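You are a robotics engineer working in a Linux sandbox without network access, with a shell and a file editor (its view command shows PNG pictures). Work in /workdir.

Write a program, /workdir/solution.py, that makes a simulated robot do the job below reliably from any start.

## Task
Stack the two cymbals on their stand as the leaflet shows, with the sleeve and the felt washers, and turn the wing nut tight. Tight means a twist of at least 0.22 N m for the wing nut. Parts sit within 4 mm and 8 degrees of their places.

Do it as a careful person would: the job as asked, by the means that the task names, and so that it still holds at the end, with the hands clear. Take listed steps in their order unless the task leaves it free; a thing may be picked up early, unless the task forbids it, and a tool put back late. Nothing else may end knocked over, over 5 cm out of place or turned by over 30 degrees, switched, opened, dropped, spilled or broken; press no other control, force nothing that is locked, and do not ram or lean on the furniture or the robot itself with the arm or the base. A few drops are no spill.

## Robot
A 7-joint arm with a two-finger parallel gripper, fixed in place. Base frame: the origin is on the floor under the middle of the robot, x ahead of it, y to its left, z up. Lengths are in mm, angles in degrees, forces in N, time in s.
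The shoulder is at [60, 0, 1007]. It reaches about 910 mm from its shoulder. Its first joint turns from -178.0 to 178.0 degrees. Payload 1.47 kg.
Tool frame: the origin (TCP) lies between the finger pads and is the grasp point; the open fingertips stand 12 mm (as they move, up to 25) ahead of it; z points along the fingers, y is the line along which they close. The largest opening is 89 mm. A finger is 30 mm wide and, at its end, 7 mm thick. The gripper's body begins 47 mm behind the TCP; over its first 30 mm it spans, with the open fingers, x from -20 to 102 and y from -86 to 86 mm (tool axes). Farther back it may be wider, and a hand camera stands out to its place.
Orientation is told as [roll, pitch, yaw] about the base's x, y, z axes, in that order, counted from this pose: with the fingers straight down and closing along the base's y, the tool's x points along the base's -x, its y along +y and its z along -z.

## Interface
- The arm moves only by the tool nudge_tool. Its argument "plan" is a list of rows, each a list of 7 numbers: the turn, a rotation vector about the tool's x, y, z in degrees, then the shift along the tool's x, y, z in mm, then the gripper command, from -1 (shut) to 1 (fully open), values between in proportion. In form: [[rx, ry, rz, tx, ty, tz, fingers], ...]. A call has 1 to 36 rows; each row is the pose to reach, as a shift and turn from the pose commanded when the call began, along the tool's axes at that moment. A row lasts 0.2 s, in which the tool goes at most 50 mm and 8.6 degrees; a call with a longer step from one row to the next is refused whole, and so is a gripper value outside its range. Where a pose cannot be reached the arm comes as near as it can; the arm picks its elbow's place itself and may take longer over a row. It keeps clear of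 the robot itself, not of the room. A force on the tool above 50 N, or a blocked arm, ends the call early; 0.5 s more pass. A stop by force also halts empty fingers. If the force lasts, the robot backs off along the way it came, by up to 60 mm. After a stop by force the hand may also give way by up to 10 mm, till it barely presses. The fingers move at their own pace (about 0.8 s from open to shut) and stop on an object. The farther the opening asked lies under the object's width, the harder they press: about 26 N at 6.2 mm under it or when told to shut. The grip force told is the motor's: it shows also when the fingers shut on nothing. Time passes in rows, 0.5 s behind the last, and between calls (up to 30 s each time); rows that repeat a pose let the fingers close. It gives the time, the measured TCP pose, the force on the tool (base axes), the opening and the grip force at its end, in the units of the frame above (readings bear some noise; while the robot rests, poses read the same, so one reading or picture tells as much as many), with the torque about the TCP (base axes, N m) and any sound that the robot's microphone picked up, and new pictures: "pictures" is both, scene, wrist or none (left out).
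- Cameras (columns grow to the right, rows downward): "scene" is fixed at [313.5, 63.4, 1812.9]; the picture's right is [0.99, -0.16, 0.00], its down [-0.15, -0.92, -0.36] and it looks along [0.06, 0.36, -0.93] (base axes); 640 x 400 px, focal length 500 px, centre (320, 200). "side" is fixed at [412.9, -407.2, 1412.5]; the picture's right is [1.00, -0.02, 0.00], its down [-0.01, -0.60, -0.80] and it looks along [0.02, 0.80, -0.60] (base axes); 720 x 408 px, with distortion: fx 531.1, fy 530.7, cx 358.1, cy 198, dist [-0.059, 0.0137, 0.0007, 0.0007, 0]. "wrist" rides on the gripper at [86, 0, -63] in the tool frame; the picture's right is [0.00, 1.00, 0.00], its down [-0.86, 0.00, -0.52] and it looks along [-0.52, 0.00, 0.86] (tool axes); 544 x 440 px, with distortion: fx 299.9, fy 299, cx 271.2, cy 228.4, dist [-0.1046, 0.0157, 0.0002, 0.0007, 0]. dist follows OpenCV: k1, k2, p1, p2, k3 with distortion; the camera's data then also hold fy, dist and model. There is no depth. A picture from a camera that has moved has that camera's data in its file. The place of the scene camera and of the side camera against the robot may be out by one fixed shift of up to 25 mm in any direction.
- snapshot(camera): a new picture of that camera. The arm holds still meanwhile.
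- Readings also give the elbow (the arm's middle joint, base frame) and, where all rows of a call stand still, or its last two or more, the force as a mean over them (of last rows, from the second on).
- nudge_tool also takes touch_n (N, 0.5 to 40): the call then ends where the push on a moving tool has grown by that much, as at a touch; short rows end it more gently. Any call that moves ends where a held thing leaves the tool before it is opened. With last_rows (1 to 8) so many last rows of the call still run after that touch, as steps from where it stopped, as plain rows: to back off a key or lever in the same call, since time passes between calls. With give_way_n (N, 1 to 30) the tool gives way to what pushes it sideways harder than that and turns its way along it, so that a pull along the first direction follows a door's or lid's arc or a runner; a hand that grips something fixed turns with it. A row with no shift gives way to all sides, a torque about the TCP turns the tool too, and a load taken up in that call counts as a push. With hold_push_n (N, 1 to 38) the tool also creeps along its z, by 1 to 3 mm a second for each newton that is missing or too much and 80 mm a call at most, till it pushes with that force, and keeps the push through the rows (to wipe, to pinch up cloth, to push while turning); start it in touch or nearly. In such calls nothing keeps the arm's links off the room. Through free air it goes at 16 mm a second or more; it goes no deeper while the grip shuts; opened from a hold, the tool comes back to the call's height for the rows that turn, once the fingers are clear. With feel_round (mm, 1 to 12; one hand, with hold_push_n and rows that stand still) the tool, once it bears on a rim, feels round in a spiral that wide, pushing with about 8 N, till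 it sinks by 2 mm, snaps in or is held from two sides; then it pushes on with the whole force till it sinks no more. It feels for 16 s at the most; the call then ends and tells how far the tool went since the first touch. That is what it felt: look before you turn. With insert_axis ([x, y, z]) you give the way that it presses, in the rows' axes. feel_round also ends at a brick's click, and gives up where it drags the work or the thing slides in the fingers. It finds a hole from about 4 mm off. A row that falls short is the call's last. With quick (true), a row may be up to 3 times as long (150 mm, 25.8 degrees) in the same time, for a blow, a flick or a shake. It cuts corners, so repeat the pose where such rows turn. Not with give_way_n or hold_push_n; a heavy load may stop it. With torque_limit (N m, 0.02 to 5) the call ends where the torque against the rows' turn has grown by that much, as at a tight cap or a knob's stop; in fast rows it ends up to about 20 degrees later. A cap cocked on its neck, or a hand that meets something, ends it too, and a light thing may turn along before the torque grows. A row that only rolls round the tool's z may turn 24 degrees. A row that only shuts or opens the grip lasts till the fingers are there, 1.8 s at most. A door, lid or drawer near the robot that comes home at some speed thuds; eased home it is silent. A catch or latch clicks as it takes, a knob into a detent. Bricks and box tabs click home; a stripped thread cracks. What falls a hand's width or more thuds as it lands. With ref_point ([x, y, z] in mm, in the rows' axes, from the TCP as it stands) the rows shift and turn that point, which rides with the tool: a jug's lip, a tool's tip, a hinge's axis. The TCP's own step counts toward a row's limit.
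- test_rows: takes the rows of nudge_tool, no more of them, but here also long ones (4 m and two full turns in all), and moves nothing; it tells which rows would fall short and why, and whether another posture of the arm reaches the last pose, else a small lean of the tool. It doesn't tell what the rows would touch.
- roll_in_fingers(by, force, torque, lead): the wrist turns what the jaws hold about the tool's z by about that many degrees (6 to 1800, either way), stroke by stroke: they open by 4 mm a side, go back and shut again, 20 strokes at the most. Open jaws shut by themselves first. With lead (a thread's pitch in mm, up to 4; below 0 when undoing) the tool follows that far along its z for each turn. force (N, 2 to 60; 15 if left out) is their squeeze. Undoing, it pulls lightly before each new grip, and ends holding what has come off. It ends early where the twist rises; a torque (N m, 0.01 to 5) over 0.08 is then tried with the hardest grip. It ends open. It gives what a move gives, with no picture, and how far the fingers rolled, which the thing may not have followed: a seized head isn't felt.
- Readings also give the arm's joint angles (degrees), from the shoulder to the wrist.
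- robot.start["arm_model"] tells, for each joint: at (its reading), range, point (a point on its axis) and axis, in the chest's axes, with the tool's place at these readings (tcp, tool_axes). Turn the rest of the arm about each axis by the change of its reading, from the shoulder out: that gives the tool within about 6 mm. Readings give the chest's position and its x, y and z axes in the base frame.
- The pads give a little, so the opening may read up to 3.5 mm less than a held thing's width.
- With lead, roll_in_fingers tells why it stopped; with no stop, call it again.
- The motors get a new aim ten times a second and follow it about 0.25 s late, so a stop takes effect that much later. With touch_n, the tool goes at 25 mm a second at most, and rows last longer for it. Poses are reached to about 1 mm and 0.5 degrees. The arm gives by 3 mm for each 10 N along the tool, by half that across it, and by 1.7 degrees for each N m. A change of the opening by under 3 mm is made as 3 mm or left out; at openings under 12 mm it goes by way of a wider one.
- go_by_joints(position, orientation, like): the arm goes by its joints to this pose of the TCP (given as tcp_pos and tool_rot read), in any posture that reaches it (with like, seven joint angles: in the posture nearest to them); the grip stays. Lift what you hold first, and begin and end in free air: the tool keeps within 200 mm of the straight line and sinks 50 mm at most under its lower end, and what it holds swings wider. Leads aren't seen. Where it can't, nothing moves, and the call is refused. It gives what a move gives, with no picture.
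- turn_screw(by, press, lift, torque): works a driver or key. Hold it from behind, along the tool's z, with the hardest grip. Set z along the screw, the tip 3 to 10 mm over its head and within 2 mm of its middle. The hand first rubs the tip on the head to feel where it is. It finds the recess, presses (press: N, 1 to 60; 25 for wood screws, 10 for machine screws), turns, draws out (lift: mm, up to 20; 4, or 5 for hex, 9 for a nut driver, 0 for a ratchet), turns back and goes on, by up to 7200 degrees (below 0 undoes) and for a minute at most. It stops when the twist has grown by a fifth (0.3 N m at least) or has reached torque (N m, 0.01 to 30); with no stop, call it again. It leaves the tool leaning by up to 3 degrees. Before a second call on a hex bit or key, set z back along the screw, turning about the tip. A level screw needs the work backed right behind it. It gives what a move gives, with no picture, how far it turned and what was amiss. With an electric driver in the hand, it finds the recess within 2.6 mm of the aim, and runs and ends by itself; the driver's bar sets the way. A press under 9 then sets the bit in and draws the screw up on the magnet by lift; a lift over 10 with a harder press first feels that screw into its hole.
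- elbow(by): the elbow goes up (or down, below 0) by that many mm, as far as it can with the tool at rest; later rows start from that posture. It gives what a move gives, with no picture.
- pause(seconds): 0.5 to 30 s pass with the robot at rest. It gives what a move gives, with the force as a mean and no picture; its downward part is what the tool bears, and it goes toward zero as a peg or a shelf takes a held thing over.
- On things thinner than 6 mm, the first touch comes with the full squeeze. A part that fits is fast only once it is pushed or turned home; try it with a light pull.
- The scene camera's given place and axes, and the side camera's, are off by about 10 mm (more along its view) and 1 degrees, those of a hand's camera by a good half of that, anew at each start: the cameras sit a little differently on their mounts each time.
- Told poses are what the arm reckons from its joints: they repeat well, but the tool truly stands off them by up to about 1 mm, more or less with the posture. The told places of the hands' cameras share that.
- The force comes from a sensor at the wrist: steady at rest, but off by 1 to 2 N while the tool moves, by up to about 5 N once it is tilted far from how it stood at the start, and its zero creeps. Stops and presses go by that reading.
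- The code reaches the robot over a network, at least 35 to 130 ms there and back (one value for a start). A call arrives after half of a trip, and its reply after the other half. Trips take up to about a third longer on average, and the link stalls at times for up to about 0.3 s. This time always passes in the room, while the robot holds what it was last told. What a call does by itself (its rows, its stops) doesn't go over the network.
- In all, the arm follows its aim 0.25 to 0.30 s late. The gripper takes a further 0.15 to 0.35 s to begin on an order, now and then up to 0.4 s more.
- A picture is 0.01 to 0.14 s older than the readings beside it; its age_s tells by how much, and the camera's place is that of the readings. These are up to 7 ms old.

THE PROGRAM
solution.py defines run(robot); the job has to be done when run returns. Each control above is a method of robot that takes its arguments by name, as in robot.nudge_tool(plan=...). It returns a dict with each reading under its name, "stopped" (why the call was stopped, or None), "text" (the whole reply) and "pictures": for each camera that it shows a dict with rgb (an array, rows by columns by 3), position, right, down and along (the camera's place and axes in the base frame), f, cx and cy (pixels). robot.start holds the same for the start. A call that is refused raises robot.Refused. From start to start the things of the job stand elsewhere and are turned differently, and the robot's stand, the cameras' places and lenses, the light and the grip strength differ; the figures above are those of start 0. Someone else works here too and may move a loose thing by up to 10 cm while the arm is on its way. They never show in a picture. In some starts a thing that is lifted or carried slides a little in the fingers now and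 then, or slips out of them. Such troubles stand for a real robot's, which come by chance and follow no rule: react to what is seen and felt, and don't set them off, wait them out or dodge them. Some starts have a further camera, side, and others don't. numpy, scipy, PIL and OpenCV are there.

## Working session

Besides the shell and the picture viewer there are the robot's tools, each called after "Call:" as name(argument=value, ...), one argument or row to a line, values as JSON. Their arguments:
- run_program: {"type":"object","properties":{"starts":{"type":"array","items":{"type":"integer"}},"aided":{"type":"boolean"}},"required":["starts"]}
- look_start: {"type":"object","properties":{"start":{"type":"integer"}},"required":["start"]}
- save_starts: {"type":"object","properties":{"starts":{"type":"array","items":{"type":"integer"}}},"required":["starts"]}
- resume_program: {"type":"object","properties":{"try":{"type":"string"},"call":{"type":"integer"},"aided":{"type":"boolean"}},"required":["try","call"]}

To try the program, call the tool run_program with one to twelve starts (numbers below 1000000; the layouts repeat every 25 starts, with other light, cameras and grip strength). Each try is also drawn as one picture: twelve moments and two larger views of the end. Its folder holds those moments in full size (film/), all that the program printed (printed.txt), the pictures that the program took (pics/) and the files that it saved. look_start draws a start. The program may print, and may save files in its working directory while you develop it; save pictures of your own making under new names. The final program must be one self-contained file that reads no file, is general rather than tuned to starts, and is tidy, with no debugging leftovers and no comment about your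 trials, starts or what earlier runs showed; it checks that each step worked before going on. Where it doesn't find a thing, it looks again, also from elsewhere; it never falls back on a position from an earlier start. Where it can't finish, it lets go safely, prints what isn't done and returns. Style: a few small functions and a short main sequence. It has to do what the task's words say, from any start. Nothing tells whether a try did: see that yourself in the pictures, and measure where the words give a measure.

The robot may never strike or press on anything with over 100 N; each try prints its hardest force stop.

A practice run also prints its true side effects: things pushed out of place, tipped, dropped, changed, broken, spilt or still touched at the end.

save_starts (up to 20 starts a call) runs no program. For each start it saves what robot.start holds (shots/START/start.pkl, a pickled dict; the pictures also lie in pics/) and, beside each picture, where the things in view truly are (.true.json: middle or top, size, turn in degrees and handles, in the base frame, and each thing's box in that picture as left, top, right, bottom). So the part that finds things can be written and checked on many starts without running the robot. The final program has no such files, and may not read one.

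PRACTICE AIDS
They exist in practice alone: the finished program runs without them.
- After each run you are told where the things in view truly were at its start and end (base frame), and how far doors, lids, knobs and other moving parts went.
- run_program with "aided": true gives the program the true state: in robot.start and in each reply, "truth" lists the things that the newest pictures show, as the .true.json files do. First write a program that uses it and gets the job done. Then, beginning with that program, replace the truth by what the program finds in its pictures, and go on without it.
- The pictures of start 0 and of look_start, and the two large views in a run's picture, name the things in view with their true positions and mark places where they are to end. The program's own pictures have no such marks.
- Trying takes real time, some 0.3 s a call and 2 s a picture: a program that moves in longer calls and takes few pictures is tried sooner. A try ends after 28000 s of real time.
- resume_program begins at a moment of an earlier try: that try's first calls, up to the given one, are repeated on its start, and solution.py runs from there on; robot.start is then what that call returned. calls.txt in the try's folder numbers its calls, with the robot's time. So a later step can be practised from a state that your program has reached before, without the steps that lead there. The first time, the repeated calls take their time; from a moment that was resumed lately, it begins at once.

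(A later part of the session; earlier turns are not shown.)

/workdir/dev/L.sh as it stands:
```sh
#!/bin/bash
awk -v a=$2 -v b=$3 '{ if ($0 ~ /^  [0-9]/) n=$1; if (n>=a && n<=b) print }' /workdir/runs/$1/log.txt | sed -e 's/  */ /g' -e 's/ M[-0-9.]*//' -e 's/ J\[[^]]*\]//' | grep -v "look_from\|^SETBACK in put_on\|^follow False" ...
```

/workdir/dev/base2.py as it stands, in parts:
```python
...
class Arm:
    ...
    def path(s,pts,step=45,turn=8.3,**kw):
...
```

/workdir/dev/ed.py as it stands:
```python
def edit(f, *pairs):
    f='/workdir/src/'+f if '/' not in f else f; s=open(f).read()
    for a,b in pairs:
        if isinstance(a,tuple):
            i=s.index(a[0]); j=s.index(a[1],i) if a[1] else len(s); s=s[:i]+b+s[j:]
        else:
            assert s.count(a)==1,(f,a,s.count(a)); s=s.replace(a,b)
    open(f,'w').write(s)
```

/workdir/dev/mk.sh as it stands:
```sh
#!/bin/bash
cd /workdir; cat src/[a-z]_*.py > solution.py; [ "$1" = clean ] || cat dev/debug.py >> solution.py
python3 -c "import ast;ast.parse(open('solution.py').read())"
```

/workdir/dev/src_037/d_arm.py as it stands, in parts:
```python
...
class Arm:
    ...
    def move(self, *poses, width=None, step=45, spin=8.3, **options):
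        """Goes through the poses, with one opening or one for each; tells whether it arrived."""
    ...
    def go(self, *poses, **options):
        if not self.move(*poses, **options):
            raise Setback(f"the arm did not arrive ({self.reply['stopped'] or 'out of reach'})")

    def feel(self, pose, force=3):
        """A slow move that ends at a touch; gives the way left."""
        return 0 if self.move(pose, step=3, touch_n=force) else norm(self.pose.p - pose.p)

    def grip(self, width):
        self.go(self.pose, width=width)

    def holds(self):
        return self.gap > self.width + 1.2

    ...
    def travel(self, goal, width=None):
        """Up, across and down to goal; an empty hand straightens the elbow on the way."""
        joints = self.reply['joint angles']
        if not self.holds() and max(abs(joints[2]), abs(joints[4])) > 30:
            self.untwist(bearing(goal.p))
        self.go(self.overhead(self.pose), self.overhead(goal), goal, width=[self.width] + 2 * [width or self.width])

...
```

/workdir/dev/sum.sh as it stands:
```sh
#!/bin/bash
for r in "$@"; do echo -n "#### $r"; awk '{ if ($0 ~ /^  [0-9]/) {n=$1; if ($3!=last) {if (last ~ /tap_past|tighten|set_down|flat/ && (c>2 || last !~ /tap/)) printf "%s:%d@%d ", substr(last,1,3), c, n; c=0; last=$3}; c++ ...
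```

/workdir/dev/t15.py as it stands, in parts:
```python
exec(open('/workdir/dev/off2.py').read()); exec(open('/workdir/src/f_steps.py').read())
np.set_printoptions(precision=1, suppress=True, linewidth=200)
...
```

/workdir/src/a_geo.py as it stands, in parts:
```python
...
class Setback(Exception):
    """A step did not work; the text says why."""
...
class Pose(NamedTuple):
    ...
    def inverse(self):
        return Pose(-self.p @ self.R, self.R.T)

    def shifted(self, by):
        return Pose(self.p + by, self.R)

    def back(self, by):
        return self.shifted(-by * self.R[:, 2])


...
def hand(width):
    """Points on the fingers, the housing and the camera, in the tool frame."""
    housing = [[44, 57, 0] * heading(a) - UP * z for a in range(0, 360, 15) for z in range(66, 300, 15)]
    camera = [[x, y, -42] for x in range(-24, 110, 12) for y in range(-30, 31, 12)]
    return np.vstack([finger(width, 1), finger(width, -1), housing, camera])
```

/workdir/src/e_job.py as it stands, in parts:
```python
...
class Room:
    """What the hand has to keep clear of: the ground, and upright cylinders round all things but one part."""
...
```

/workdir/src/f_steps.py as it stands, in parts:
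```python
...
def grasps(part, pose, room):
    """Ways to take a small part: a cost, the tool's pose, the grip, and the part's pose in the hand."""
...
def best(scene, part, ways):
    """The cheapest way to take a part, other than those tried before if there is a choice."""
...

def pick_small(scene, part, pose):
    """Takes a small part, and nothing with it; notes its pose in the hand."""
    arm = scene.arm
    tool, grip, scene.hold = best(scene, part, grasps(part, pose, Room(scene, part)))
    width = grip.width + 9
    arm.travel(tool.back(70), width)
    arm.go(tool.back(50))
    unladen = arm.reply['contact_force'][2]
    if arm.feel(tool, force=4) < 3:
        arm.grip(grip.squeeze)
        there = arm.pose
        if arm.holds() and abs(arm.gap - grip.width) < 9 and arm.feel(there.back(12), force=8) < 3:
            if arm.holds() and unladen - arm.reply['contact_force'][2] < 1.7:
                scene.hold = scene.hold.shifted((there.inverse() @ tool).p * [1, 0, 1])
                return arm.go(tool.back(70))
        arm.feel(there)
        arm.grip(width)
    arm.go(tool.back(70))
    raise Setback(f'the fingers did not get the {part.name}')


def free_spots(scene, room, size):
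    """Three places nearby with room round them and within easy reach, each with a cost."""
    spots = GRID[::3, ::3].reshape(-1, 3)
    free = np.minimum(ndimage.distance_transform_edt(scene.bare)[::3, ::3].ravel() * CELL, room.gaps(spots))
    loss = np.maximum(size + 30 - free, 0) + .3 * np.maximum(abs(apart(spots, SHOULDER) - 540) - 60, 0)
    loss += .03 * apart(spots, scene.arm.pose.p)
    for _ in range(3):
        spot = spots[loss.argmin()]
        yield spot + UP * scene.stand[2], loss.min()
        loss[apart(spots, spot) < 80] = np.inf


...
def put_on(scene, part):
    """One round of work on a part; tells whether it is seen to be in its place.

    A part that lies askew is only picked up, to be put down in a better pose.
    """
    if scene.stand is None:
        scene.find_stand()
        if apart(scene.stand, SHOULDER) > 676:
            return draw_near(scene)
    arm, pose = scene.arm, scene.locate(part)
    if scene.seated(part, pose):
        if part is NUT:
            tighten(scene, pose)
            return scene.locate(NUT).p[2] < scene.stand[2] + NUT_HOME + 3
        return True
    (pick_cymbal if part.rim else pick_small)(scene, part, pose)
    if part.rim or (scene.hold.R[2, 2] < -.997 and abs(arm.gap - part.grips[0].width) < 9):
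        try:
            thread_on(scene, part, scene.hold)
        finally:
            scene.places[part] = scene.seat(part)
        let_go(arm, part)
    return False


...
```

Call:
run_program(
  starts=[249,261,262,263,264,265,266,267,268,269,270,271],
  aided=true,
)

```text
start 249: the program ran to its end; ended at 894 s after 419 calls; force stops 0; side effects: none; picture: runs/039_start249/film.png
truly, at the start (base frame, mm): cymbal stand middle [625.0, 302.0, 823.0], turned -24.0 degrees; cymbal sleeve middle [827.0, 297.0, 762.0], turned -58.0 degrees; red felt washer middle [360.0, 335.0, 746.0], turned 45.0 degrees; large cymbal middle [448.0, 571.0, 800.0], turned -48.0 degrees; black felt washer middle [271.0, 559.0, 754.0], turned 48.0 degrees; small cymbal middle [866.0, 145.0, 801.0], turned -45.0 degrees; black felt washer middle [336.0, 634.0, 751.0], turned 125.0 degrees; wing nut middle [752.0, 171.0, 761.0], turned 90.0 degrees; felt board middle [414.0, 541.0, 779.0], turned -48.0 degrees
truly, at the end (base frame, mm): cymbal stand middle [625.0, 302.0, 823.0], turned -24.0 degrees; cymbal sleeve middle [625.0, 302.0, 867.0], turned 5.0 degrees; red felt washer middle [625.0, 302.0, 861.0], turned 27.0 degrees; large cymbal middle [625.0, 301.0, 857.0], turned -60.0 degrees; black felt washer middle [624.0, 302.0, 874.0], turned -64.0 degrees; small cymbal middle [625.0, 302.0, 872.0], turned -13.0 degrees; black felt washer middle [625.0, 302.0, 888.0], turned 63.0 degrees; wing nut middle [625.0, 302.0, 905.0], turned 70.0 degrees; cymbal board middle [827.0, 106.0, 779.0], turned -45.0 degrees; cymbal leaflet middle [868.0, 566.0, 873.0], turned -42.0 degrees; felt board middle [414.0, 541.0, 779.0], turned -48.0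 degrees

start 261: the program ran to its end; ended at 786 s after 365 calls; force stops 0; side effects: none; picture: runs/039_start261/film.png
truly, at the start (base frame, mm): cymbal stand middle [484.0, 438.0, 823.0], turned -53.0 degrees; cymbal sleeve middle [603.0, 264.0, 768.0], turned 35.0 degrees; red felt washer middle [191.0, 604.0, 755.0], turned -144.0 degrees; large cymbal middle [326.0, 674.0, 800.0], turned -50.0 degrees; black felt washer middle [183.0, 677.0, 755.0], turned 1.0 degrees; small cymbal middle [774.0, 263.0, 801.0], turned -47.0 degrees; black felt washer middle [136.0, 574.0, 752.0], turned 15.0 degrees; wing nut middle [650.0, 129.0, 761.0], turned -114.0 degrees; felt board middle [291.0, 645.0, 779.0], turned -50.0 degrees
truly, at the end (base frame, mm): cymbal stand middle [484.0, 438.0, 823.0], turned -53.0 degrees; cymbal sleeve middle [485.0, 438.0, 867.0], turned 47.0 degrees; red felt washer middle [485.0, 438.0, 861.0], turned -162.0 degrees; large cymbal middle [485.0, 437.0, 857.0], turned -59.0 degrees; black felt washer middle [485.0, 438.0, 887.0], turned -30.0 degrees; small cymbal middle [484.0, 437.0, 872.0], turned -8.0 degrees; black felt washer middle [485.0, 438.0, 874.0], turned 5.0 degrees; wing nut middle [484.0, 438.0, 905.0], turned 77.0 degrees; cymbal leaflet middle [712.0, 674.0, 873.0], turned -46.0 degrees; cymbal board middle [734.0, 226.0, 779.0], turned -47.0 degrees; felt board middle [291.0, 645.0, 779.0], turned -50.0 degrees

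start 262: the program ran to its end; ended at 1005 s after 476 calls; force stops 0; side effects: none; picture: runs/039_start262/film.png
truly, at the start (base frame, mm): cymbal stand middle [595.0, 343.0, 823.0], turned -54.0 degrees; cymbal sleeve middle [811.0, -77.0, 766.0], turned -114.0 degrees; red felt washer middle [331.0, 390.0, 755.0], turned -134.0 degrees; large cymbal middle [420.0, 576.0, 800.0], turned -45.0 degrees; black felt washer middle [219.0, 606.0, 746.0], turned 91.0 degrees; small cymbal middle [831.0, 145.0, 801.0], turned -39.0 degrees; black felt washer middle [410.0, 386.0, 746.0], turned 90.0 degrees; wing nut middle [709.0, 66.0, 761.0], turned 141.0 degrees; felt board middle [389.0, 545.0, 779.0], turned -45.0 degrees
truly, at the end (base frame, mm): cymbal stand middle [596.0, 343.0, 823.0], turned -54.0 degrees; cymbal sleeve middle [596.0, 344.0, 867.0], turned -69.0 degrees; red felt washer middle [596.0, 344.0, 861.0], turned -159.0 degrees; large cymbal middle [596.0, 344.0, 857.0], turned -56.0 degrees; black felt washer middle [596.0, 345.0, 874.0], turned 47.0 degrees; small cymbal middle [596.0, 344.0, 872.0], turned -2.0 degrees; black felt washer middle [596.0, 345.0, 888.0], turned -13.0 degrees; wing nut middle [596.0, 343.0, 905.0], turned -127.0 degrees; cymbal board middle [797.0, 102.0, 779.0], turned -39.0 degrees; cymbal leaflet middle [871.0, 582.0, 873.0], turned -44.0 degrees; felt board middle [389.0, 545.0, 779.0], turned -45.0 degrees
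first black felt: the fingers did not get the first black felt
first black felt: the first black felt was not where it was expected
wing nut: the fingers did not get the wing nut

start 263: the program ran to its end; ended at 1094 s after 576 calls; force stops 0; side effects: none; picture: runs/039_start263/film.png
truly, at the start (base frame, mm): cymbal stand middle [590.0, 407.0, 823.0], turned -43.0 degrees; cymbal sleeve middle [626.0, 242.0, 762.0], turned 1.0 degrees; red felt washer middle [301.0, 469.0, 755.0], turned 82.0 degrees; large cymbal middle [372.0, 676.0, 800.0], turned -44.0 degrees; black felt washer middle [227.0, 696.0, 751.0], turned 2.0 degrees; small cymbal middle [843.0, 250.0, 801.0], turned -43.0 degrees; black felt washer middle [428.0, 530.0, 746.0], turned -102.0 degrees; wing nut middle [713.0, 67.0, 755.0], turned 91.0 degrees
truly, at the end (base frame, mm): cymbal stand middle [618.0, 360.0, 823.0], turned -42.0 degrees; cymbal sleeve middle [618.0, 360.0, 867.0], turned 14.0 degrees; red felt washer middle [618.0, 360.0, 861.0], turned 49.0 degrees; large cymbal middle [618.0, 360.0, 857.0], turned -60.0 degrees; black felt washer middle [617.0, 360.0, 874.0], turned -76.0 degrees; small cymbal middle [618.0, 359.0, 872.0], turned -12.0 degrees; black felt washer middle [617.0, 361.0, 888.0], turned -117.0 degrees; wing nut middle [618.0, 360.0, 905.0], turned -123.0 degrees; cymbal board middle [806.0, 210.0, 779.0], turned -43.0 degrees; cymbal leaflet middle [799.0, 671.0, 873.0], turned -51.0 degrees
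wing nut: the fingers did not get the wing nut

start 264: the program ran to its end; ended at 756 s after 361 calls; force stops 0; side effects: none; picture: runs/039_start264/film.png
truly, at the start (base frame, mm): cymbal stand middle [514.0, 278.0, 823.0], turned -29.0 degrees; cymbal sleeve middle [708.0, -132.0, 766.0], turned 54.0 degrees; red felt washer middle [468.0, 529.0, 753.0], turned -175.0 degrees; large cymbal middle [326.0, 533.0, 800.0], turned -39.0 degrees; black felt washer middle [203.0, 389.0, 755.0], turned -74.0 degrees; small cymbal middle [772.0, 110.0, 801.0], turned -44.0 degrees; black felt washer middle [112.0, 603.0, 746.0], turned -149.0 degrees; wing nut middle [629.0, 168.0, 752.0], turned -123.0 degrees; felt board middle [298.0, 498.0, 779.0], turned -39.0 degrees; red synth plug middle [293.0, 725.0, 747.0], turned -45.0 degrees; red synth plug middle [275.0, 743.0, 747.0], turned -45.0 degrees; yellow synth plug middle [261.0, 758.0, 747.0], turned -45.0 degrees; yellow synth plug middle [243.0, 775.0, 747.0], turned -45.0 degrees; purple synth plug middle [228.0, 790.0, 747.0], turned -45.0 degrees
truly, at the end (base frame, mm): cymbal stand middle [515.0, 278.0, 823.0], turned -29.0 degrees; cymbal sleeve middle [515.0, 278.0, 867.0], turned 98.0 degrees; red felt washer middle [515.0, 277.0, 861.0], turned 77.0 degrees; large cymbal middle [515.0, 278.0, 857.0], turned -58.0 degrees; black felt washer middle [515.0, 277.0, 874.0], turned -118.0 degrees; small cymbal middle [515.0, 277.0, 872.0], turned 9.0 degrees; black felt washer middle [515.0, 278.0, 888.0], turned 160.0 degrees; wing nut middle [515.0, 278.0, 905.0], turned 53.0 degrees; cymbal board middle [734.0, 70.0, 779.0], turned -44.0 degrees; cymbal leaflet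 middle [782.0, 541.0, 873.0], turned -32.0 degrees; felt board middle [298.0, 498.0, 779.0], turned -39.0 degrees

start 265: the program ran to its end; ended at 914 s after 420 calls; force stops 0; side effects: none; picture: runs/039_start265/film.png
truly, at the start (base frame, mm): cymbal stand middle [476.0, 302.0, 823.0], turned -53.0 degrees; cymbal sleeve middle [787.0, -28.0, 766.0], turned 170.0 degrees; red felt washer middle [218.0, 673.0, 746.0], turned -101.0 degrees; large cymbal middle [314.0, 541.0, 800.0], turned -45.0 degrees; black felt washer middle [338.0, 376.0, 746.0], turned 18.0 degrees; small cymbal middle [756.0, 129.0, 801.0], turned -40.0 degrees; black felt washer middle [247.0, 432.0, 755.0], turned 73.0 degrees; wing nut middle [530.0, 27.0, 752.0], turned 147.0 degrees; felt board middle [283.0, 509.0, 779.0], turned -45.0 degrees
truly, at the end (base frame, mm): cymbal stand middle [476.0, 302.0, 823.0], turned -54.0 degrees; cymbal sleeve middle [476.0, 302.0, 867.0], turned -122.0 degrees; red felt washer middle [475.0, 302.0, 861.0], turned -129.0 degrees; large cymbal middle [475.0, 303.0, 857.0], turned -60.0 degrees; black felt washer middle [476.0, 304.0, 874.0], turned -70.0 degrees; small cymbal middle [475.0, 304.0, 872.0], turned 16.0 degrees; black felt washer middle [475.0, 304.0, 888.0], turned 50.0 degrees; wing nut middle [476.0, 302.0, 905.0], turned -137.0 degrees; cymbal board middle [721.0, 87.0, 779.0], turned -40.0 degrees; felt board middle [283.0, 509.0, 779.0], turned -45.0 degrees; cymbal leaflet middle [762.0, 562.0, 873.0], turned -57.0 degrees
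sleeve: the sleeve was not where it was expected

start 266: the program ran to its end; ended at 1573 s after 702 calls; force stops 0; side effects: cy nut on the floor; picture: runs/039_start266/film.png
truly, at the start (base frame, mm): cymbal stand middle [626.0, 304.0, 823.0], turned -38.0 degrees; cymbal sleeve middle [751.0, -56.0, 762.0], turned 37.0 degrees; red felt washer middle [382.0, 403.0, 755.0], turned 94.0 degrees; large cymbal middle [419.0, 559.0, 800.0], turned -46.0 degrees; black felt washer middle [217.0, 492.0, 755.0], turned 8.0 degrees; small cymbal middle [855.0, 166.0, 801.0], turned -45.0 degrees; black felt washer middle [199.0, 584.0, 746.0], turned 66.0 degrees; wing nut middle [810.0, 251.0, 761.0], turned 60.0 degrees; felt board middle [387.0, 527.0, 779.0], turned -46.0 degrees
truly, at the end (base frame, mm): cymbal stand middle [626.0, 304.0, 823.0], turned -38.0 degrees; cymbal sleeve middle [626.0, 304.0, 867.0], turned 69.0 degrees; red felt washer middle [626.0, 304.0, 861.0], turned 73.0 degrees; large cymbal middle [626.0, 304.0, 858.0], turned -61.0 degrees; black felt washer middle [625.0, 305.0, 875.0], turned -39.0 degrees; small cymbal middle [625.0, 305.0, 873.0], turned -14.0 degrees; black felt washer middle [626.0, 306.0, 889.0], turned 17.0 degrees; wing nut middle [852.0, 79.0, 12.0], turned -168.0 degrees; cymbal board middle [816.0, 127.0, 779.0], turned -45.0 degrees; cymbal leaflet middle [869.0, 599.0, 873.0], turned -30.0 degrees; blue synth plug middle [1043.0, 117.0, 747.0], turned -45.0 degrees; blue synth plug middle [1061.0, 99.0, 747.0], turned -45.0 degrees; green synth plug middle [1076.0, 84.0, 747.0], turned -45.0 degrees; blue synth lead middle [1134.0, 190.0, 742.0]
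wing nut: the arm did not arrive (stopped in row 15: the held thing left the tool; the commanded pose is now the measured one)
wing nut: the wing nut was not where it was expected
wing nut: the arm did not arrive (stopped in row 4: the held thing left the tool; the commanded pose is now the measured one)
wing nut: the wing nut was not where it was expected
wing nut: the wing nut was not where it was expected
wing nut: the wing nut was not where it was expected
wing nut: the wing nut was not where it was expected
wing nut: the wing nut was not where it was expected
wing nut: the wing nut was not where it was expected
wing nut: the wing nut was not where it was expected
wing nut: the wing nut was not where it was expected
wing nut: the wing nut was not where it was expected
wing nut: the wing nut was not where it was expected
wing nut: the wing nut was not where it was expected
wing nut: the wing nut was not where it was expected
wing nut: the wing nut was not where it was expected
wing nut: the wing nut was not where it was expected
wing nut: the wing nut was not where it was expected
wing nut: the wing nut was not where it was expected
wing nut: the wing nut was not where it was expected
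wing nut: the wing nut was not where it was expected
wing nut: the wing nut was not where it was expected
wing nut: the wing nut was not where it was expected
wing nut: the wing nut was not where it was expected
Not done: wing nut

start 267: the program ran to its end; ended at 794 s after 388 calls; force stops 0; side effects: none; picture: runs/039_start267/film.png
truly, at the start (base frame, mm): cymbal stand middle [405.0, 369.0, 823.0], turned -32.0 degrees; cymbal sleeve middle [559.0, 249.0, 767.0], turned 131.0 degrees; red felt washer middle [-2.0, 602.0, 746.0], turned -14.0 degrees; large cymbal middle [238.0, 594.0, 800.0], turned -45.0 degrees; black felt washer middle [141.0, 508.0, 755.0], turned -150.0 degrees; small cymbal middle [674.0, 209.0, 801.0], turned -33.0 degrees; black felt washer middle [95.0, 615.0, 752.0], turned -71.0 degrees; wing nut middle [545.0, 121.0, 761.0], turned -113.0 degrees; felt board middle [206.0, 562.0, 779.0], turned -45.0 degrees; cymbal board middle [645.0, 163.0, 779.0], turned -33.0 degrees
truly, at the end (base frame, mm): cymbal stand middle [405.0, 369.0, 823.0], turned -32.0 degrees; cymbal sleeve middle [406.0, 369.0, 867.0], turned 152.0 degrees; red felt washer middle [406.0, 369.0, 861.0], turned -58.0 degrees; large cymbal middle [405.0, 368.0, 857.0], turned -42.0 degrees; black felt washer middle [405.0, 369.0, 888.0], turned 174.0 degrees; small cymbal middle [406.0, 368.0, 872.0], turned 25.0 degrees; black felt washer middle [406.0, 369.0, 874.0], turned -148.0 degrees; wing nut middle [405.0, 369.0, 905.0], turned 30.0 degrees; cymbal board middle [643.0, 163.0, 779.0], turned -34.0 degrees; felt board middle [206.0, 563.0, 779.0], turned -45.0 degrees; cymbal leaflet middle [669.0, 623.0, 873.0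], turned -48.0 degrees

start 268: the program ran to its end; ended at 951 s after 447 calls; force stops 0; side effects: none; picture: runs/039_start268/film.png
truly, at the start (base frame, mm): cymbal stand middle [557.0, 294.0, 823.0], turned -19.0 degrees; cymbal sleeve middle [732.0, -91.0, 771.0], turned 111.0 degrees; red felt washer middle [334.0, 359.0, 755.0], turned -173.0 degrees; large cymbal middle [385.0, 541.0, 800.0], turned -45.0 degrees; black felt washer middle [148.0, 524.0, 746.0], turned -148.0 degrees; small cymbal middle [823.0, 110.0, 801.0], turned -47.0 degrees; black felt washer middle [506.0, 474.0, 746.0], turned -133.0 degrees; wing nut middle [866.0, -29.0, 749.0], turned -121.0 degrees; felt board middle [354.0, 509.0, 779.0], turned -45.0 degrees
truly, at the end (base frame, mm): cymbal stand middle [557.0, 294.0, 823.0], turned -20.0 degrees; cymbal sleeve middle [557.0, 294.0, 867.0], turned 138.0 degrees; red felt washer middle [556.0, 294.0, 861.0], turned 129.0 degrees; large cymbal middle [557.0, 294.0, 857.0], turned -74.0 degrees; black felt washer middle [557.0, 293.0, 874.0], turned 164.0 degrees; small cymbal middle [557.0, 293.0, 872.0], turned -12.0 degrees; black felt washer middle [557.0, 294.0, 888.0], turned -76.0 degrees; wing nut middle [557.0, 294.0, 905.0], turned 148.0 degrees; cymbal leaflet middle [818.0, 496.0, 873.0], turned -51.0 degrees; cymbal board middle [782.0, 73.0, 779.0], turned -47.0 degrees; felt board middle [357.0, 511.0, 779.0], turned -44.0 degrees
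sleeve: the arm did not arrive (stopped in row 10: the held thing left the tool; the commanded pose is now the measured one)
sleeve: the sleeve was not where it was expected
red felt: the fingers did not get the red felt

start 269: the program ran to its end; ended at 848 s after 424 calls; force stops 0; side effects: none; picture: runs/039_start269/film.png
truly, at the start (base frame, mm): cymbal stand middle [463.0, 311.0, 823.0], turned -73.0 degrees; cymbal sleeve middle [741.0, -45.0, 762.0], turned 151.0 degrees; red felt washer middle [333.0, 447.0, 746.0], turned 159.0 degrees; large cymbal middle [279.0, 576.0, 800.0], turned -45.0 degrees; black felt washer middle [122.0, 636.0, 746.0], turned -30.0 degrees; small cymbal middle [719.0, 148.0, 801.0], turned -47.0 degrees; black felt washer middle [248.0, 418.0, 755.0], turned -64.0 degrees; wing nut middle [697.0, 33.0, 761.0], turned 33.0 degrees; felt board middle [247.0, 545.0, 779.0], turned -45.0 degrees
truly, at the end (base frame, mm): cymbal stand middle [463.0, 311.0, 823.0], turned -73.0 degrees; cymbal sleeve middle [464.0, 311.0, 867.0], turned -165.0 degrees; red felt washer middle [463.0, 311.0, 861.0], turned -160.0 degrees; large cymbal middle [464.0, 310.0, 857.0], turned -46.0 degrees; black felt washer middle [464.0, 311.0, 888.0], turned -71.0 degrees; small cymbal middle [464.0, 311.0, 872.0], turned 7.0 degrees; black felt washer middle [464.0, 310.0, 874.0], turned -102.0 degrees; wing nut middle [463.0, 311.0, 905.0], turned -176.0 degrees; cymbal board middle [680.0, 110.0, 779.0], turned -47.0 degrees; cymbal leaflet middle [706.0, 593.0, 873.0], turned -29.0 degrees; felt board middle [247.0, 545.0, 779.0], turned -45.0 degrees
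red felt: the arm did not arrive (stopped in row 12: the held thing left the tool; the commanded pose is now the measured one)
red felt: the red felt was not where it was expected

start 270: the program ran to its end; ended at 880 s after 441 calls; force stops 0; side effects: none; picture: runs/039_start270/film.png
truly, at the start (base frame, mm): cymbal stand middle [503.0, 364.0, 823.0], turned -41.0 degrees; cymbal sleeve middle [670.0, 97.0, 771.0], turned 86.0 degrees; red felt washer middle [257.0, 370.0, 746.0], turned 175.0 degrees; large cymbal middle [288.0, 595.0, 800.0], turned -48.0 degrees; black felt washer middle [139.0, 495.0, 755.0], turned -135.0 degrees; small cymbal middle [768.0, 182.0, 801.0], turned -42.0 degrees; black felt washer middle [236.0, 473.0, 755.0], turned 67.0 degrees; wing nut middle [746.0, 83.0, 761.0], turned -70.0 degrees; cymbal board middle [731.0, 141.0, 779.0], turned -42.0 degrees
truly, at the end (base frame, mm): cymbal stand middle [503.0, 364.0, 823.0], turned -41.0 degrees; cymbal sleeve middle [502.0, 363.0, 867.0], turned 112.0 degrees; red felt washer middle [502.0, 364.0, 861.0], turned 154.0 degrees; large cymbal middle [502.0, 364.0, 857.0], turned -63.0 degrees; black felt washer middle [503.0, 363.0, 874.0], turned 131.0 degrees; small cymbal middle [502.0, 363.0, 872.0], turned -1.0 degrees; black felt washer middle [503.0, 364.0, 888.0], turned 29.0 degrees; wing nut middle [503.0, 364.0, 905.0], turned 179.0 degrees; cymbal leaflet middle [729.0, 605.0, 873.0], turned -35.0 degrees; cymbal board middle [731.0, 141.0, 779.0], turned -42.0 degrees; felt board middle [254.0, 565.0, 779.0], turned -48.0 degrees
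first black felt: the fingers did not get the first black felt
first black felt: the fingers did not get the first black felt
first black felt: the fingers did not get the first black felt

start 271: the program ran to its end; ended at 827 s after 399 calls; force stops 0; side effects: none; picture: runs/039_start271/film.png
truly, at the start (base frame, mm): cymbal stand middle [521.0, 336.0, 823.0], turned -77.0 degrees; cymbal sleeve middle [647.0, 183.0, 767.0], turned 31.0 degrees; red felt washer middle [274.0, 400.0, 755.0], turned -129.0 degrees; large cymbal middle [366.0, 572.0, 800.0], turned -44.0 degrees; black felt washer middle [162.0, 595.0, 746.0], turned -84.0 degrees; small cymbal middle [780.0, 145.0, 801.0], turned -45.0 degrees; black felt washer middle [380.0, 412.0, 751.0], turned 131.0 degrees; wing nut middle [706.0, -43.0, 761.0], turned 147.0 degrees; felt board middle [335.0, 540.0, 779.0], turned -44.0 degrees
truly, at the end (base frame, mm): cymbal stand middle [521.0, 336.0, 823.0], turned -77.0 degrees; cymbal sleeve middle [521.0, 337.0, 867.0], turned 55.0 degrees; red felt washer middle [521.0, 336.0, 861.0], turned -153.0 degrees; large cymbal middle [521.0, 337.0, 857.0], turned -56.0 degrees; black felt washer middle [522.0, 337.0, 888.0], turned -126.0 degrees; small cymbal middle [521.0, 336.0, 872.0], turned -7.0 degrees; black felt washer middle [520.0, 336.0, 874.0], turned 162.0 degrees; wing nut middle [521.0, 336.0, 905.0], turned -4.0 degrees; cymbal leaflet middle [771.0, 577.0, 873.0], turned -58.0 degrees; cymbal board middle [741.0, 106.0, 779.0], turned -45.0 degrees; felt board middle [335.0, 540.0, 779.0], turned -44.0 degrees
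```

```bash
cd /workdir; n=$(awk '/^  [0-9]/{n=$1} /^== wing/{print n; exit}' runs/039_start266/log.txt); dev/L.sh 039_start266 $n $((n+62)) 210; grep -h "held thing left" runs/0[23]*/log.txt | grep "^  " | awk '{print $3}' | sort | uniq -c
```

```text
recognise 0.65 [626.3 303.8 883.4] tilt 0.7
located second black felt [626.2 303.9 883.4] err [ 0.2 -0.1 0.4] tilt 0.0/0 roll 0
== wing nut
recognise 0.46 [809.4 250.9 749.5] tilt 0.6
located wing nut [809.5 250.8 748.9] err [-0.5 -0.2 -0.6] tilt 0.0/0 roll 0
way width 21 off axis 40
 254 499s pick_small [784.2 207.8 832.8] tw[ 15 38 -42] F[0.2, -0.7, -0.2] w29.6/0.0 | [810.0, 251.0, 761.0] t0 hand [-7.9 0.6 87.3]
 255 500s pick_small [791.1 219.4 816.3] tw[ 15 38 -41] F[0.1, -0.6, -0.2] w29.6/0.1 | [810.0, 251.0, 761.0] t0 hand [-7.2 0.3 66. ]
 256 505s pick_small [807.5 247.3 780. ] tw[ 15 38 -40] F[0.3, -0.8, 0.1] w29.6/0.1 | [810.0, 251.0, 761.0] t0 hand [-8.8 0.4 17.4]
 257 506s pick_small [807.5 247.3 780.3] tw[ 15 38 -40] F[0.3, -0.7, 0.3] w20.8/19.9 | [809.0, 251.0, 761.0] t0 hand [-9.4 -0.5 17.3]
 258 508s pick_small [803.7 240.7 789.6] tw[ 15 38 -40] F[0.2, -0.7, -0.6] w20.8/19.8 | [805.0, 245.0, 770.0] t0 hand [-9.3 -1. 17.8]
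 259 509s pick_small [784.2 208.6 832.1] tw[ 15 38 -42] F[0.1, -0.6, -0.4] w20.8/20.0 | [786.0, 213.0, 812.0] t1 hand [-9.3 -0.7 18.4]
 260 518s set_down [583.8 141.3 800.7] tw[ 9 39 -24] F[0.0, -0.6, -0.2] w0.0/16.5 stopped in row 15: the held thing left the tool; the commanded pose is now the measured on | [586.0, 144.0, 752.0] t0 hand [-28.
SETBACK in set_down the arm did not arrive (stopped in row 15: the held thing left the tool; the commanded pose is now the measured one)
 261 520s attempt [583.7 141.2 830.3] tw[ 9 39 -24] F[0.0, -0.7, -0.2] w0.0/16.2 | [586.0, 144.0, 752.0] t0 hand [-47.5 -0.7 62.4]
 262 521s attempt [583.7 141.1 830.1] tw[ 9 39 -24] F[0.0, -0.7, -0.2] w0.0/16.6 | [586.0, 144.0, 752.0] t0 hand [-47.3 -0.7 62.2]
== wing nut
 263 522s untwist [ 583.4 140.4 1011.4] tw[ 9 39 -24] F[0.1, -0.9, -0.1] w0.0/16.4 | [586.0, 144.0, 752.0] t0 hand [-163.4 -1.4 201.5]
 264 524s untwist [ 514.6 152.1 1059.9] tw[0 0 0] F[-0.3, -0.1, -0.1] w0.0/17.2 | [586.0, 144.0, 752.0] t0 hand [ 64.1 31.3 308. ]
recognise 0.14 [795.2 256.6 770.7] tilt 176.3
SETBACK in locate the wing nut was not where it was expected
 271 539s attempt [770.9 237.4 937.9] tw[ 9 13 69] F[-0.2, -0.3, -0.3] w88.3/0.2 
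 272 540s attempt [770.9 237.5 937.9] tw[ 9 13 69] F[-0.2, -0.3, -0.2] w88.3/0.0 
== wing nut
survey wing nu[588. 144. 741.]
recognise 0.52 [586.3 144.4 740.6] tilt 1.4
located wing nut [586.3 144.2 739.9] err [ 0.3 0.2 -0.6] tilt 0.0/0 roll 0
way width 21 off axis 0
 289 580s pick_small [586.2 143.9 837.4] tw[ 0 0 -24] F[-0.4, 0.0, -0.2] w30.4/0.1 | [586.0, 144.0, 752.0] t0 hand [-0.2 -0.2 85.4]
 290 582s pick_small [586.3 144.8 818.3] tw[ 0 0 -24] F[-0.4, -0.1, -0.1] w30.4/0.1 | [586.0, 144.0, 752.0] t0 hand [-0.9 0.4 66.3]
 291 586s pick_small [586.3 143.8 768. ] tw[ 0 0 -24] F[-0.2, 0.0, 1.0] w30.4/0.0 | [586.0, 144.0, 752.0] t0 hand [-0.1 -0.4 16. ]
 292 587s pick_small [586. 143.8 768.2] tw[ 0 0 -24] F[-0.3, -0.3, 0.5] w20.8/19.7 | [586.0, 144.0, 752.0] t0 hand [ 0.1 -0.2 16.2]
 293 589s pick_small [585.9 144.3 779.5] tw[ 0 0 -24] F[0.1, -0.7, 0.2] w4.5/18.4 stopped in row 6: the held thing left the tool; the commanded pose is now the measured one | [586.0, 145.0, 752.0] t0 hand [ 0.6
 294 590s pick_small [586.2 144.5 837.6] tw[ 0 0 -24] F[-0.4, -0.1, -0.7] w4.5/18.7 | [586.0, 145.0, 810.0] t0 hand [ 0.3 -0.5 27.6]
 295 598s set_down [ 585.2 143.9 1004.1] tw[ 0 0 -24] F[-0.6, 0.1, -0.7] w0.0/14.5 stopped in row 4: the held thing left the tool; the commanded pose is now the measured one | [527.0, 52.0, 573.0] t80 hand [-10
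SETBACK in set_down the arm did not arrive (stopped in row 4: the held thing left the tool; the commanded pose is now the measured one)
 296 600s attempt [ 585.1 144. 1034.2] tw[ 0 0 -24] F[-0.3, -0.1, -0.3] w0.0/14.6 | [852.0, 79.0, 12.0] t0 hand [ 168.9 219.3 1021.6]
 297 601s attempt [ 585.2 144. 1034.1] tw[ 0 0 -24] F[-0.4, -0.2, -0.3] w0.0/14.5 | [852.0, 79.0, 12.0] t0 hand [ 168.9 219.3 1021.5]
== wing nut
recognise 0.05 [562.4 119.8 767.4] tilt 131.0
SETBACK in locate the wing nut was not where it was expected
 304 616s attempt [586.5 144.3 920.2] tw[ 0 0 55] F[-0.3, -0.1, -0.3] w88.8/0.1 
 305 617s attempt [586.4 144.4 919.8] tw[ 0 0 55] F[-0.3, 0.1, -0.3] w88.8/0.0 
== wing nut

      1 centred
     13 hover_over_rod
      1 persist
     12 pick_small
      7 set_down
```

View /workdir/runs/039_start266/film.png

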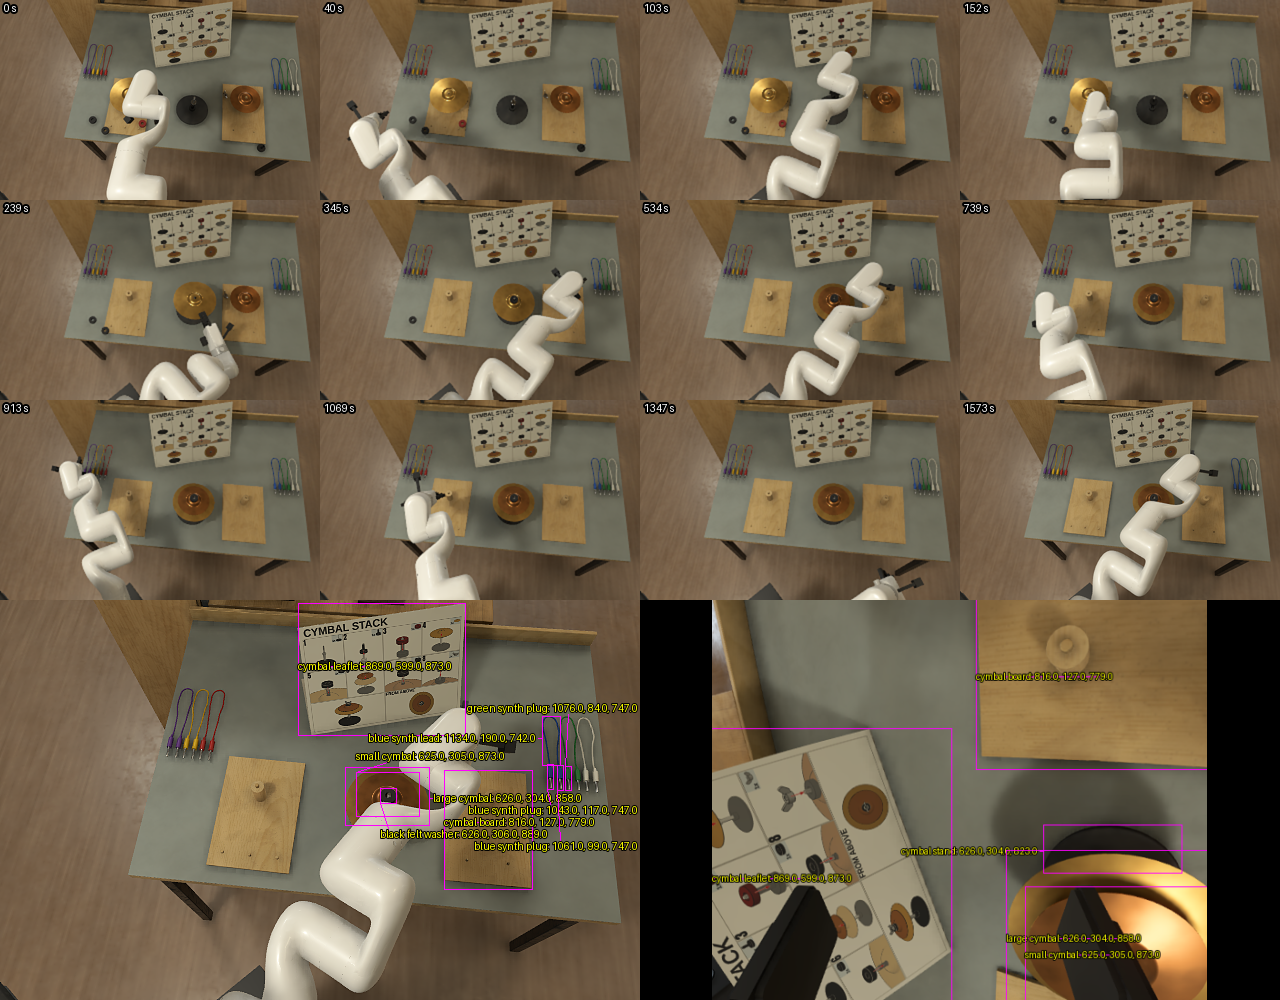

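```bash
cd /workdir; python3 - <<'E'
import sys; sys.path.insert(0,'dev')
from ed import edit
edit('f_steps.py', (('def pick_small(', 'def free_spots('), '''def firm(arm, grip):
    return arm.holds() and abs(arm.gap - grip.width) < 9


def pick_small(scene, part, pose):
    """Takes a small part and notes its pose in the hand. It goes straight back if it slips or brings a load with it."""
    arm = scene.arm
    tool, grip, scene.hold = best(scene, part, grasps(part, pose, Room(scene, part)))
    width = grip.width + 9
    arm.travel(tool.back(70), width)
    arm.go(tool.back(50))
    unladen = arm.reply['contact_force'][2]
    if arm.feel(tool, force=4) < 3:
        arm.grip(grip.squeeze)
        there = arm.pose
        scene.hold = scene.hold.shifted((there.inverse() @ tool).p * [1, 0, 1])
        if firm(arm, grip) and arm.move(there.back(12), step=3, touch_n=8) and unladen - arm.reply['contact_force'][2] < 1.7:
            if arm.move(tool.back(70)) and firm(arm, grip):
                return
        if arm.holds():
            arm.feel(there)
            arm.grip(width)
    arm.go(tool.back(70))
    raise Setback(f'the fingers did not get the {part.name}')


'''), ('''(scene.hold.R[2, 2] < -.997 and abs(arm.gap - part.grips[0].width) < 9)''', '''(scene.hold.R[2, 2] < -.997 and firm(arm, part.grips[0]))'''))
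E
dev/mk.sh; grep -h "held thing left" runs/0[23]*/log.txt | grep "^  " | sed -e 's/  */ /g' -e 's/tw\[.*M[-0-9.]* //' -e 's/ J\[[^]]*\]//' -e 's/: the held.*|/ |/' -e 's/hand.*//' 
```

```text
 171 289s hover_over_rod [ 343.1 532.9 1010.9] w27.9/0.0 stopped in row 10 | [279.0, 582.0, 755.0] t0 
 308 530s hover_over_rod [ 555. 183.8 1009.9] w0.0/23.2 stopped in row 12 | [557.0, 158.0, 749.0] t129 
 332 573s set_down [ 539.1 190.2 1010. ] w9.7/2.2 stopped in row 9 | [431.0, 234.0, 750.0] t90 
 291 512s pick_small [777.5 78.5 802.8] w19.5/1.6 stopped in row 1 | [768.0, 87.0, 756.0] t33 
 296 537s persist [648.3 333.7 795.4] w13.2/1.1 stopped in row 1 | [658.0, 314.0, 750.0] t90 
 244 449s hover_over_rod [ 422.7 367.3 1009.4] w28.3/0.1 stopped in row 13 | [525.0, 260.0, 875.0] t0 
 181 334s hover_over_rod [ 539.1 318.3 1009.7] w28.6/0.0 stopped in row 16 | [485.0, 380.0, 746.0] t0 
 86 156s hover_over_rod [ 390.6 400.1 1009.3] w29.2/0.0 stopped in row 9 | [376.0, 412.0, 746.0] t0 
 336 640s set_down [330.9 385.2 936.2] w40.0/0.1 stopped in row 18 | [243.0, 506.0, 761.0] t78 
 450 884s pick_small [365.6 460.7 838.8] w0.0/18.1 stopped in row 2 | [359.0, 475.0, 752.0] t0 
 254 447s hover_over_rod [ 226.2 512.8 1010.6] w27.9/0.0 stopped in row 7 | [176.0, 507.0, 746.0] t180 
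 22 505s pick_small [648.7 332.8 773.6] w37.2/1.0 stopped in row 2 | [650.0, 326.0, 751.0] t88 
 34 532s pick_small [646.6 330.9 772.3] w39.9/1.2 stopped in row 2 | [649.0, 325.0, 750.0] t87 
 175 860s pick_small [475.9 244.5 772.7] w40.5/1.2 stopped in row 2 | [477.0, 248.0, 750.0] t90 
 280 523s set_down [ 283.9 491.6 1009.2] w39.9/0.0 stopped in row 20 | [340.0, 460.0, 761.0] t0 
 51 106s set_down [167. 590.6 948.9] w0.0/22.6 stopped in row 33 | [203.0, 718.0, 759.0] t90 
 78 154s hover_over_rod [481.7 361.3 969.1] w28.1/0.0 stopped in row 14 | [437.0, 393.0, 763.0] t169 
 284 565s hover_over_rod [ 317.2 501.6 1011.2] w27.5/0.0 stopped in row 11 | [482.0, 362.0, 875.0] t0 
 50 96s pick_small [780.3 -45.8 854.1] w0.0/16.3 stopped in row 3 | [785.0, -31.0, 766.0] t16 
 50 94s pick_small [668.1 -50.5 861.6] w0.0/22.6 stopped in row 3 | [671.0, -50.0, 771.0] t0 
 264 496s hover_over_rod [ 469.9 353.6 1010. ] w28.8/0.1 stopped in row 13 | [524.0, 261.0, 875.0] t0 
 95 201s pick_small [196.2 593.2 775.3] w34.8/10.4 stopped in row 2 | [196.0, 593.0, 755.0] t0 
 285 552s hover_over_rod [ 633.7 194.3 1009.6] w0.0/20.4 stopped in row 12 | [587.0, 254.0, 750.0] t90 
 273 543s pick_small [183.8 679.2 845.4] w28.7/0.1 stopped in row 3 | [183.0, 677.0, 755.0] t0 
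 324 644s hover_over_rod [ 621.3 231.7 1010.6] w0.0/20.6 stopped in row 8 | [736.0, 162.0, 758.0] t129 
 289 558s pick_small [628. 166.7 841.8] w40.0/0.1 stopped in row 3 | [665.0, 170.0, 750.0] t90 
 218 440s centred [558.3 294.6 930.9] w27.5/0.0 stopped in row 2 | [557.0, 293.0, 875.0] t0 
 441 759s pick_small [711.1 52.1 788.9] w40.0/0.1 stopped in row 6 | [715.0, 68.0, 754.0] t13 
 460 807s set_down [462.4 432. 788.5] w40.4/0.0 stopped in row 6 | [457.0, 441.0, 752.0] t0 
 260 518s set_down [583.8 141.3 800.7] w0.0/16.5 stopped in row 15 | [586.0, 144.0, 752.0] t0 
 293 589s pick_small [585.9 144.3 779.5] w4.5/18.4 stopped in row 6 | [586.0, 145.0, 752.0] t0 
 295 598s set_down [ 585.2 143.9 1004.1] w0.0/14.5 stopped in row 4 | [527.0, 52.0, 573.0] t80 
 51 96s hover_over_rod [ 649.4 145.6 1009.8] w0.0/20.4 stopped in row 10 | [673.0, 80.0, 771.0] t0 
 78 149s hover_over_rod [ 431.7 354.1 1010.3] w28.1/0.1 stopped in row 12 | [396.0, 413.0, 746.0] t180 
```

```bash
cd /workdir; dev/sum.sh 039_start263 039_start262 039_start265 | cut -c1-240
```

```text
#### 039_start263
sleeve: r.78 [-0. 0.2 22.1] r.61 
red: r.86 [-0.1 -0.4 23.2] r.71 
large: r.81 [-0.7 4.6 96.7] r.71 
first: r.78 set:5@213 r.81 [-0.6 0.6 21.8] r.74 
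small: r.80 [ 0.5 2.8 79.5] tap:110@373 r.61 
second: r.80 [-1.2 -1. 22.1] r.68 
wing: r.49 !!the fingers did not get the wing nut@444 r.47 set:5@464 r.56 [-0.5 0.5 17.9] r.49 tig:77@568 r.38 
#### 039_start262
sleeve: r.75 set:5@56 r.80 [-1.3 0.2 21.8] r.59 
red: r.87 [-0.3 0.2 22. ] r.73 
large: r.80 [ 4. 5.1 101.4] tap:28@161 r.75 
first: r.79 !!the fingers did not get the first black felt@197 r.00 !!NOTTHERE@204 r.78 [ 0.6 -0.3 21.7] r.75 
small: r.80 [ 2.1 2.5 76. ] r.61 
second: r.76 [ 0.9 -0.1 21.5] r.70 
wing: r.52 !!the fingers did not get the wing nut@341 r.52 set:5@361 r.47 [ 0.3 0.4 18.1] r.49 tig:78@468 r.43 
#### 039_start265
sleeve: r.00 !!NOTTHERE@43 r.74 set:5@76 r.78 [ 0.3 -0.1 33.7] r.61 
red: r.88 [ 0.1 -0.2 20.7] r.72 
large: r.79 [ 0.5 3.4 99.3] r.72 
first: r.78 [ 0.3 -0. 20.8] r.73 
small: r.79 [ 2.1 1.3 77.9] tap:12@239 r.58 
second: r.83 [-0.3 0.1 21.1] r.69 
wing: r.48 set:5@314 r.53 [ 0.2 -0.2 16.1] r.37 tig:67@412 r.43 
```

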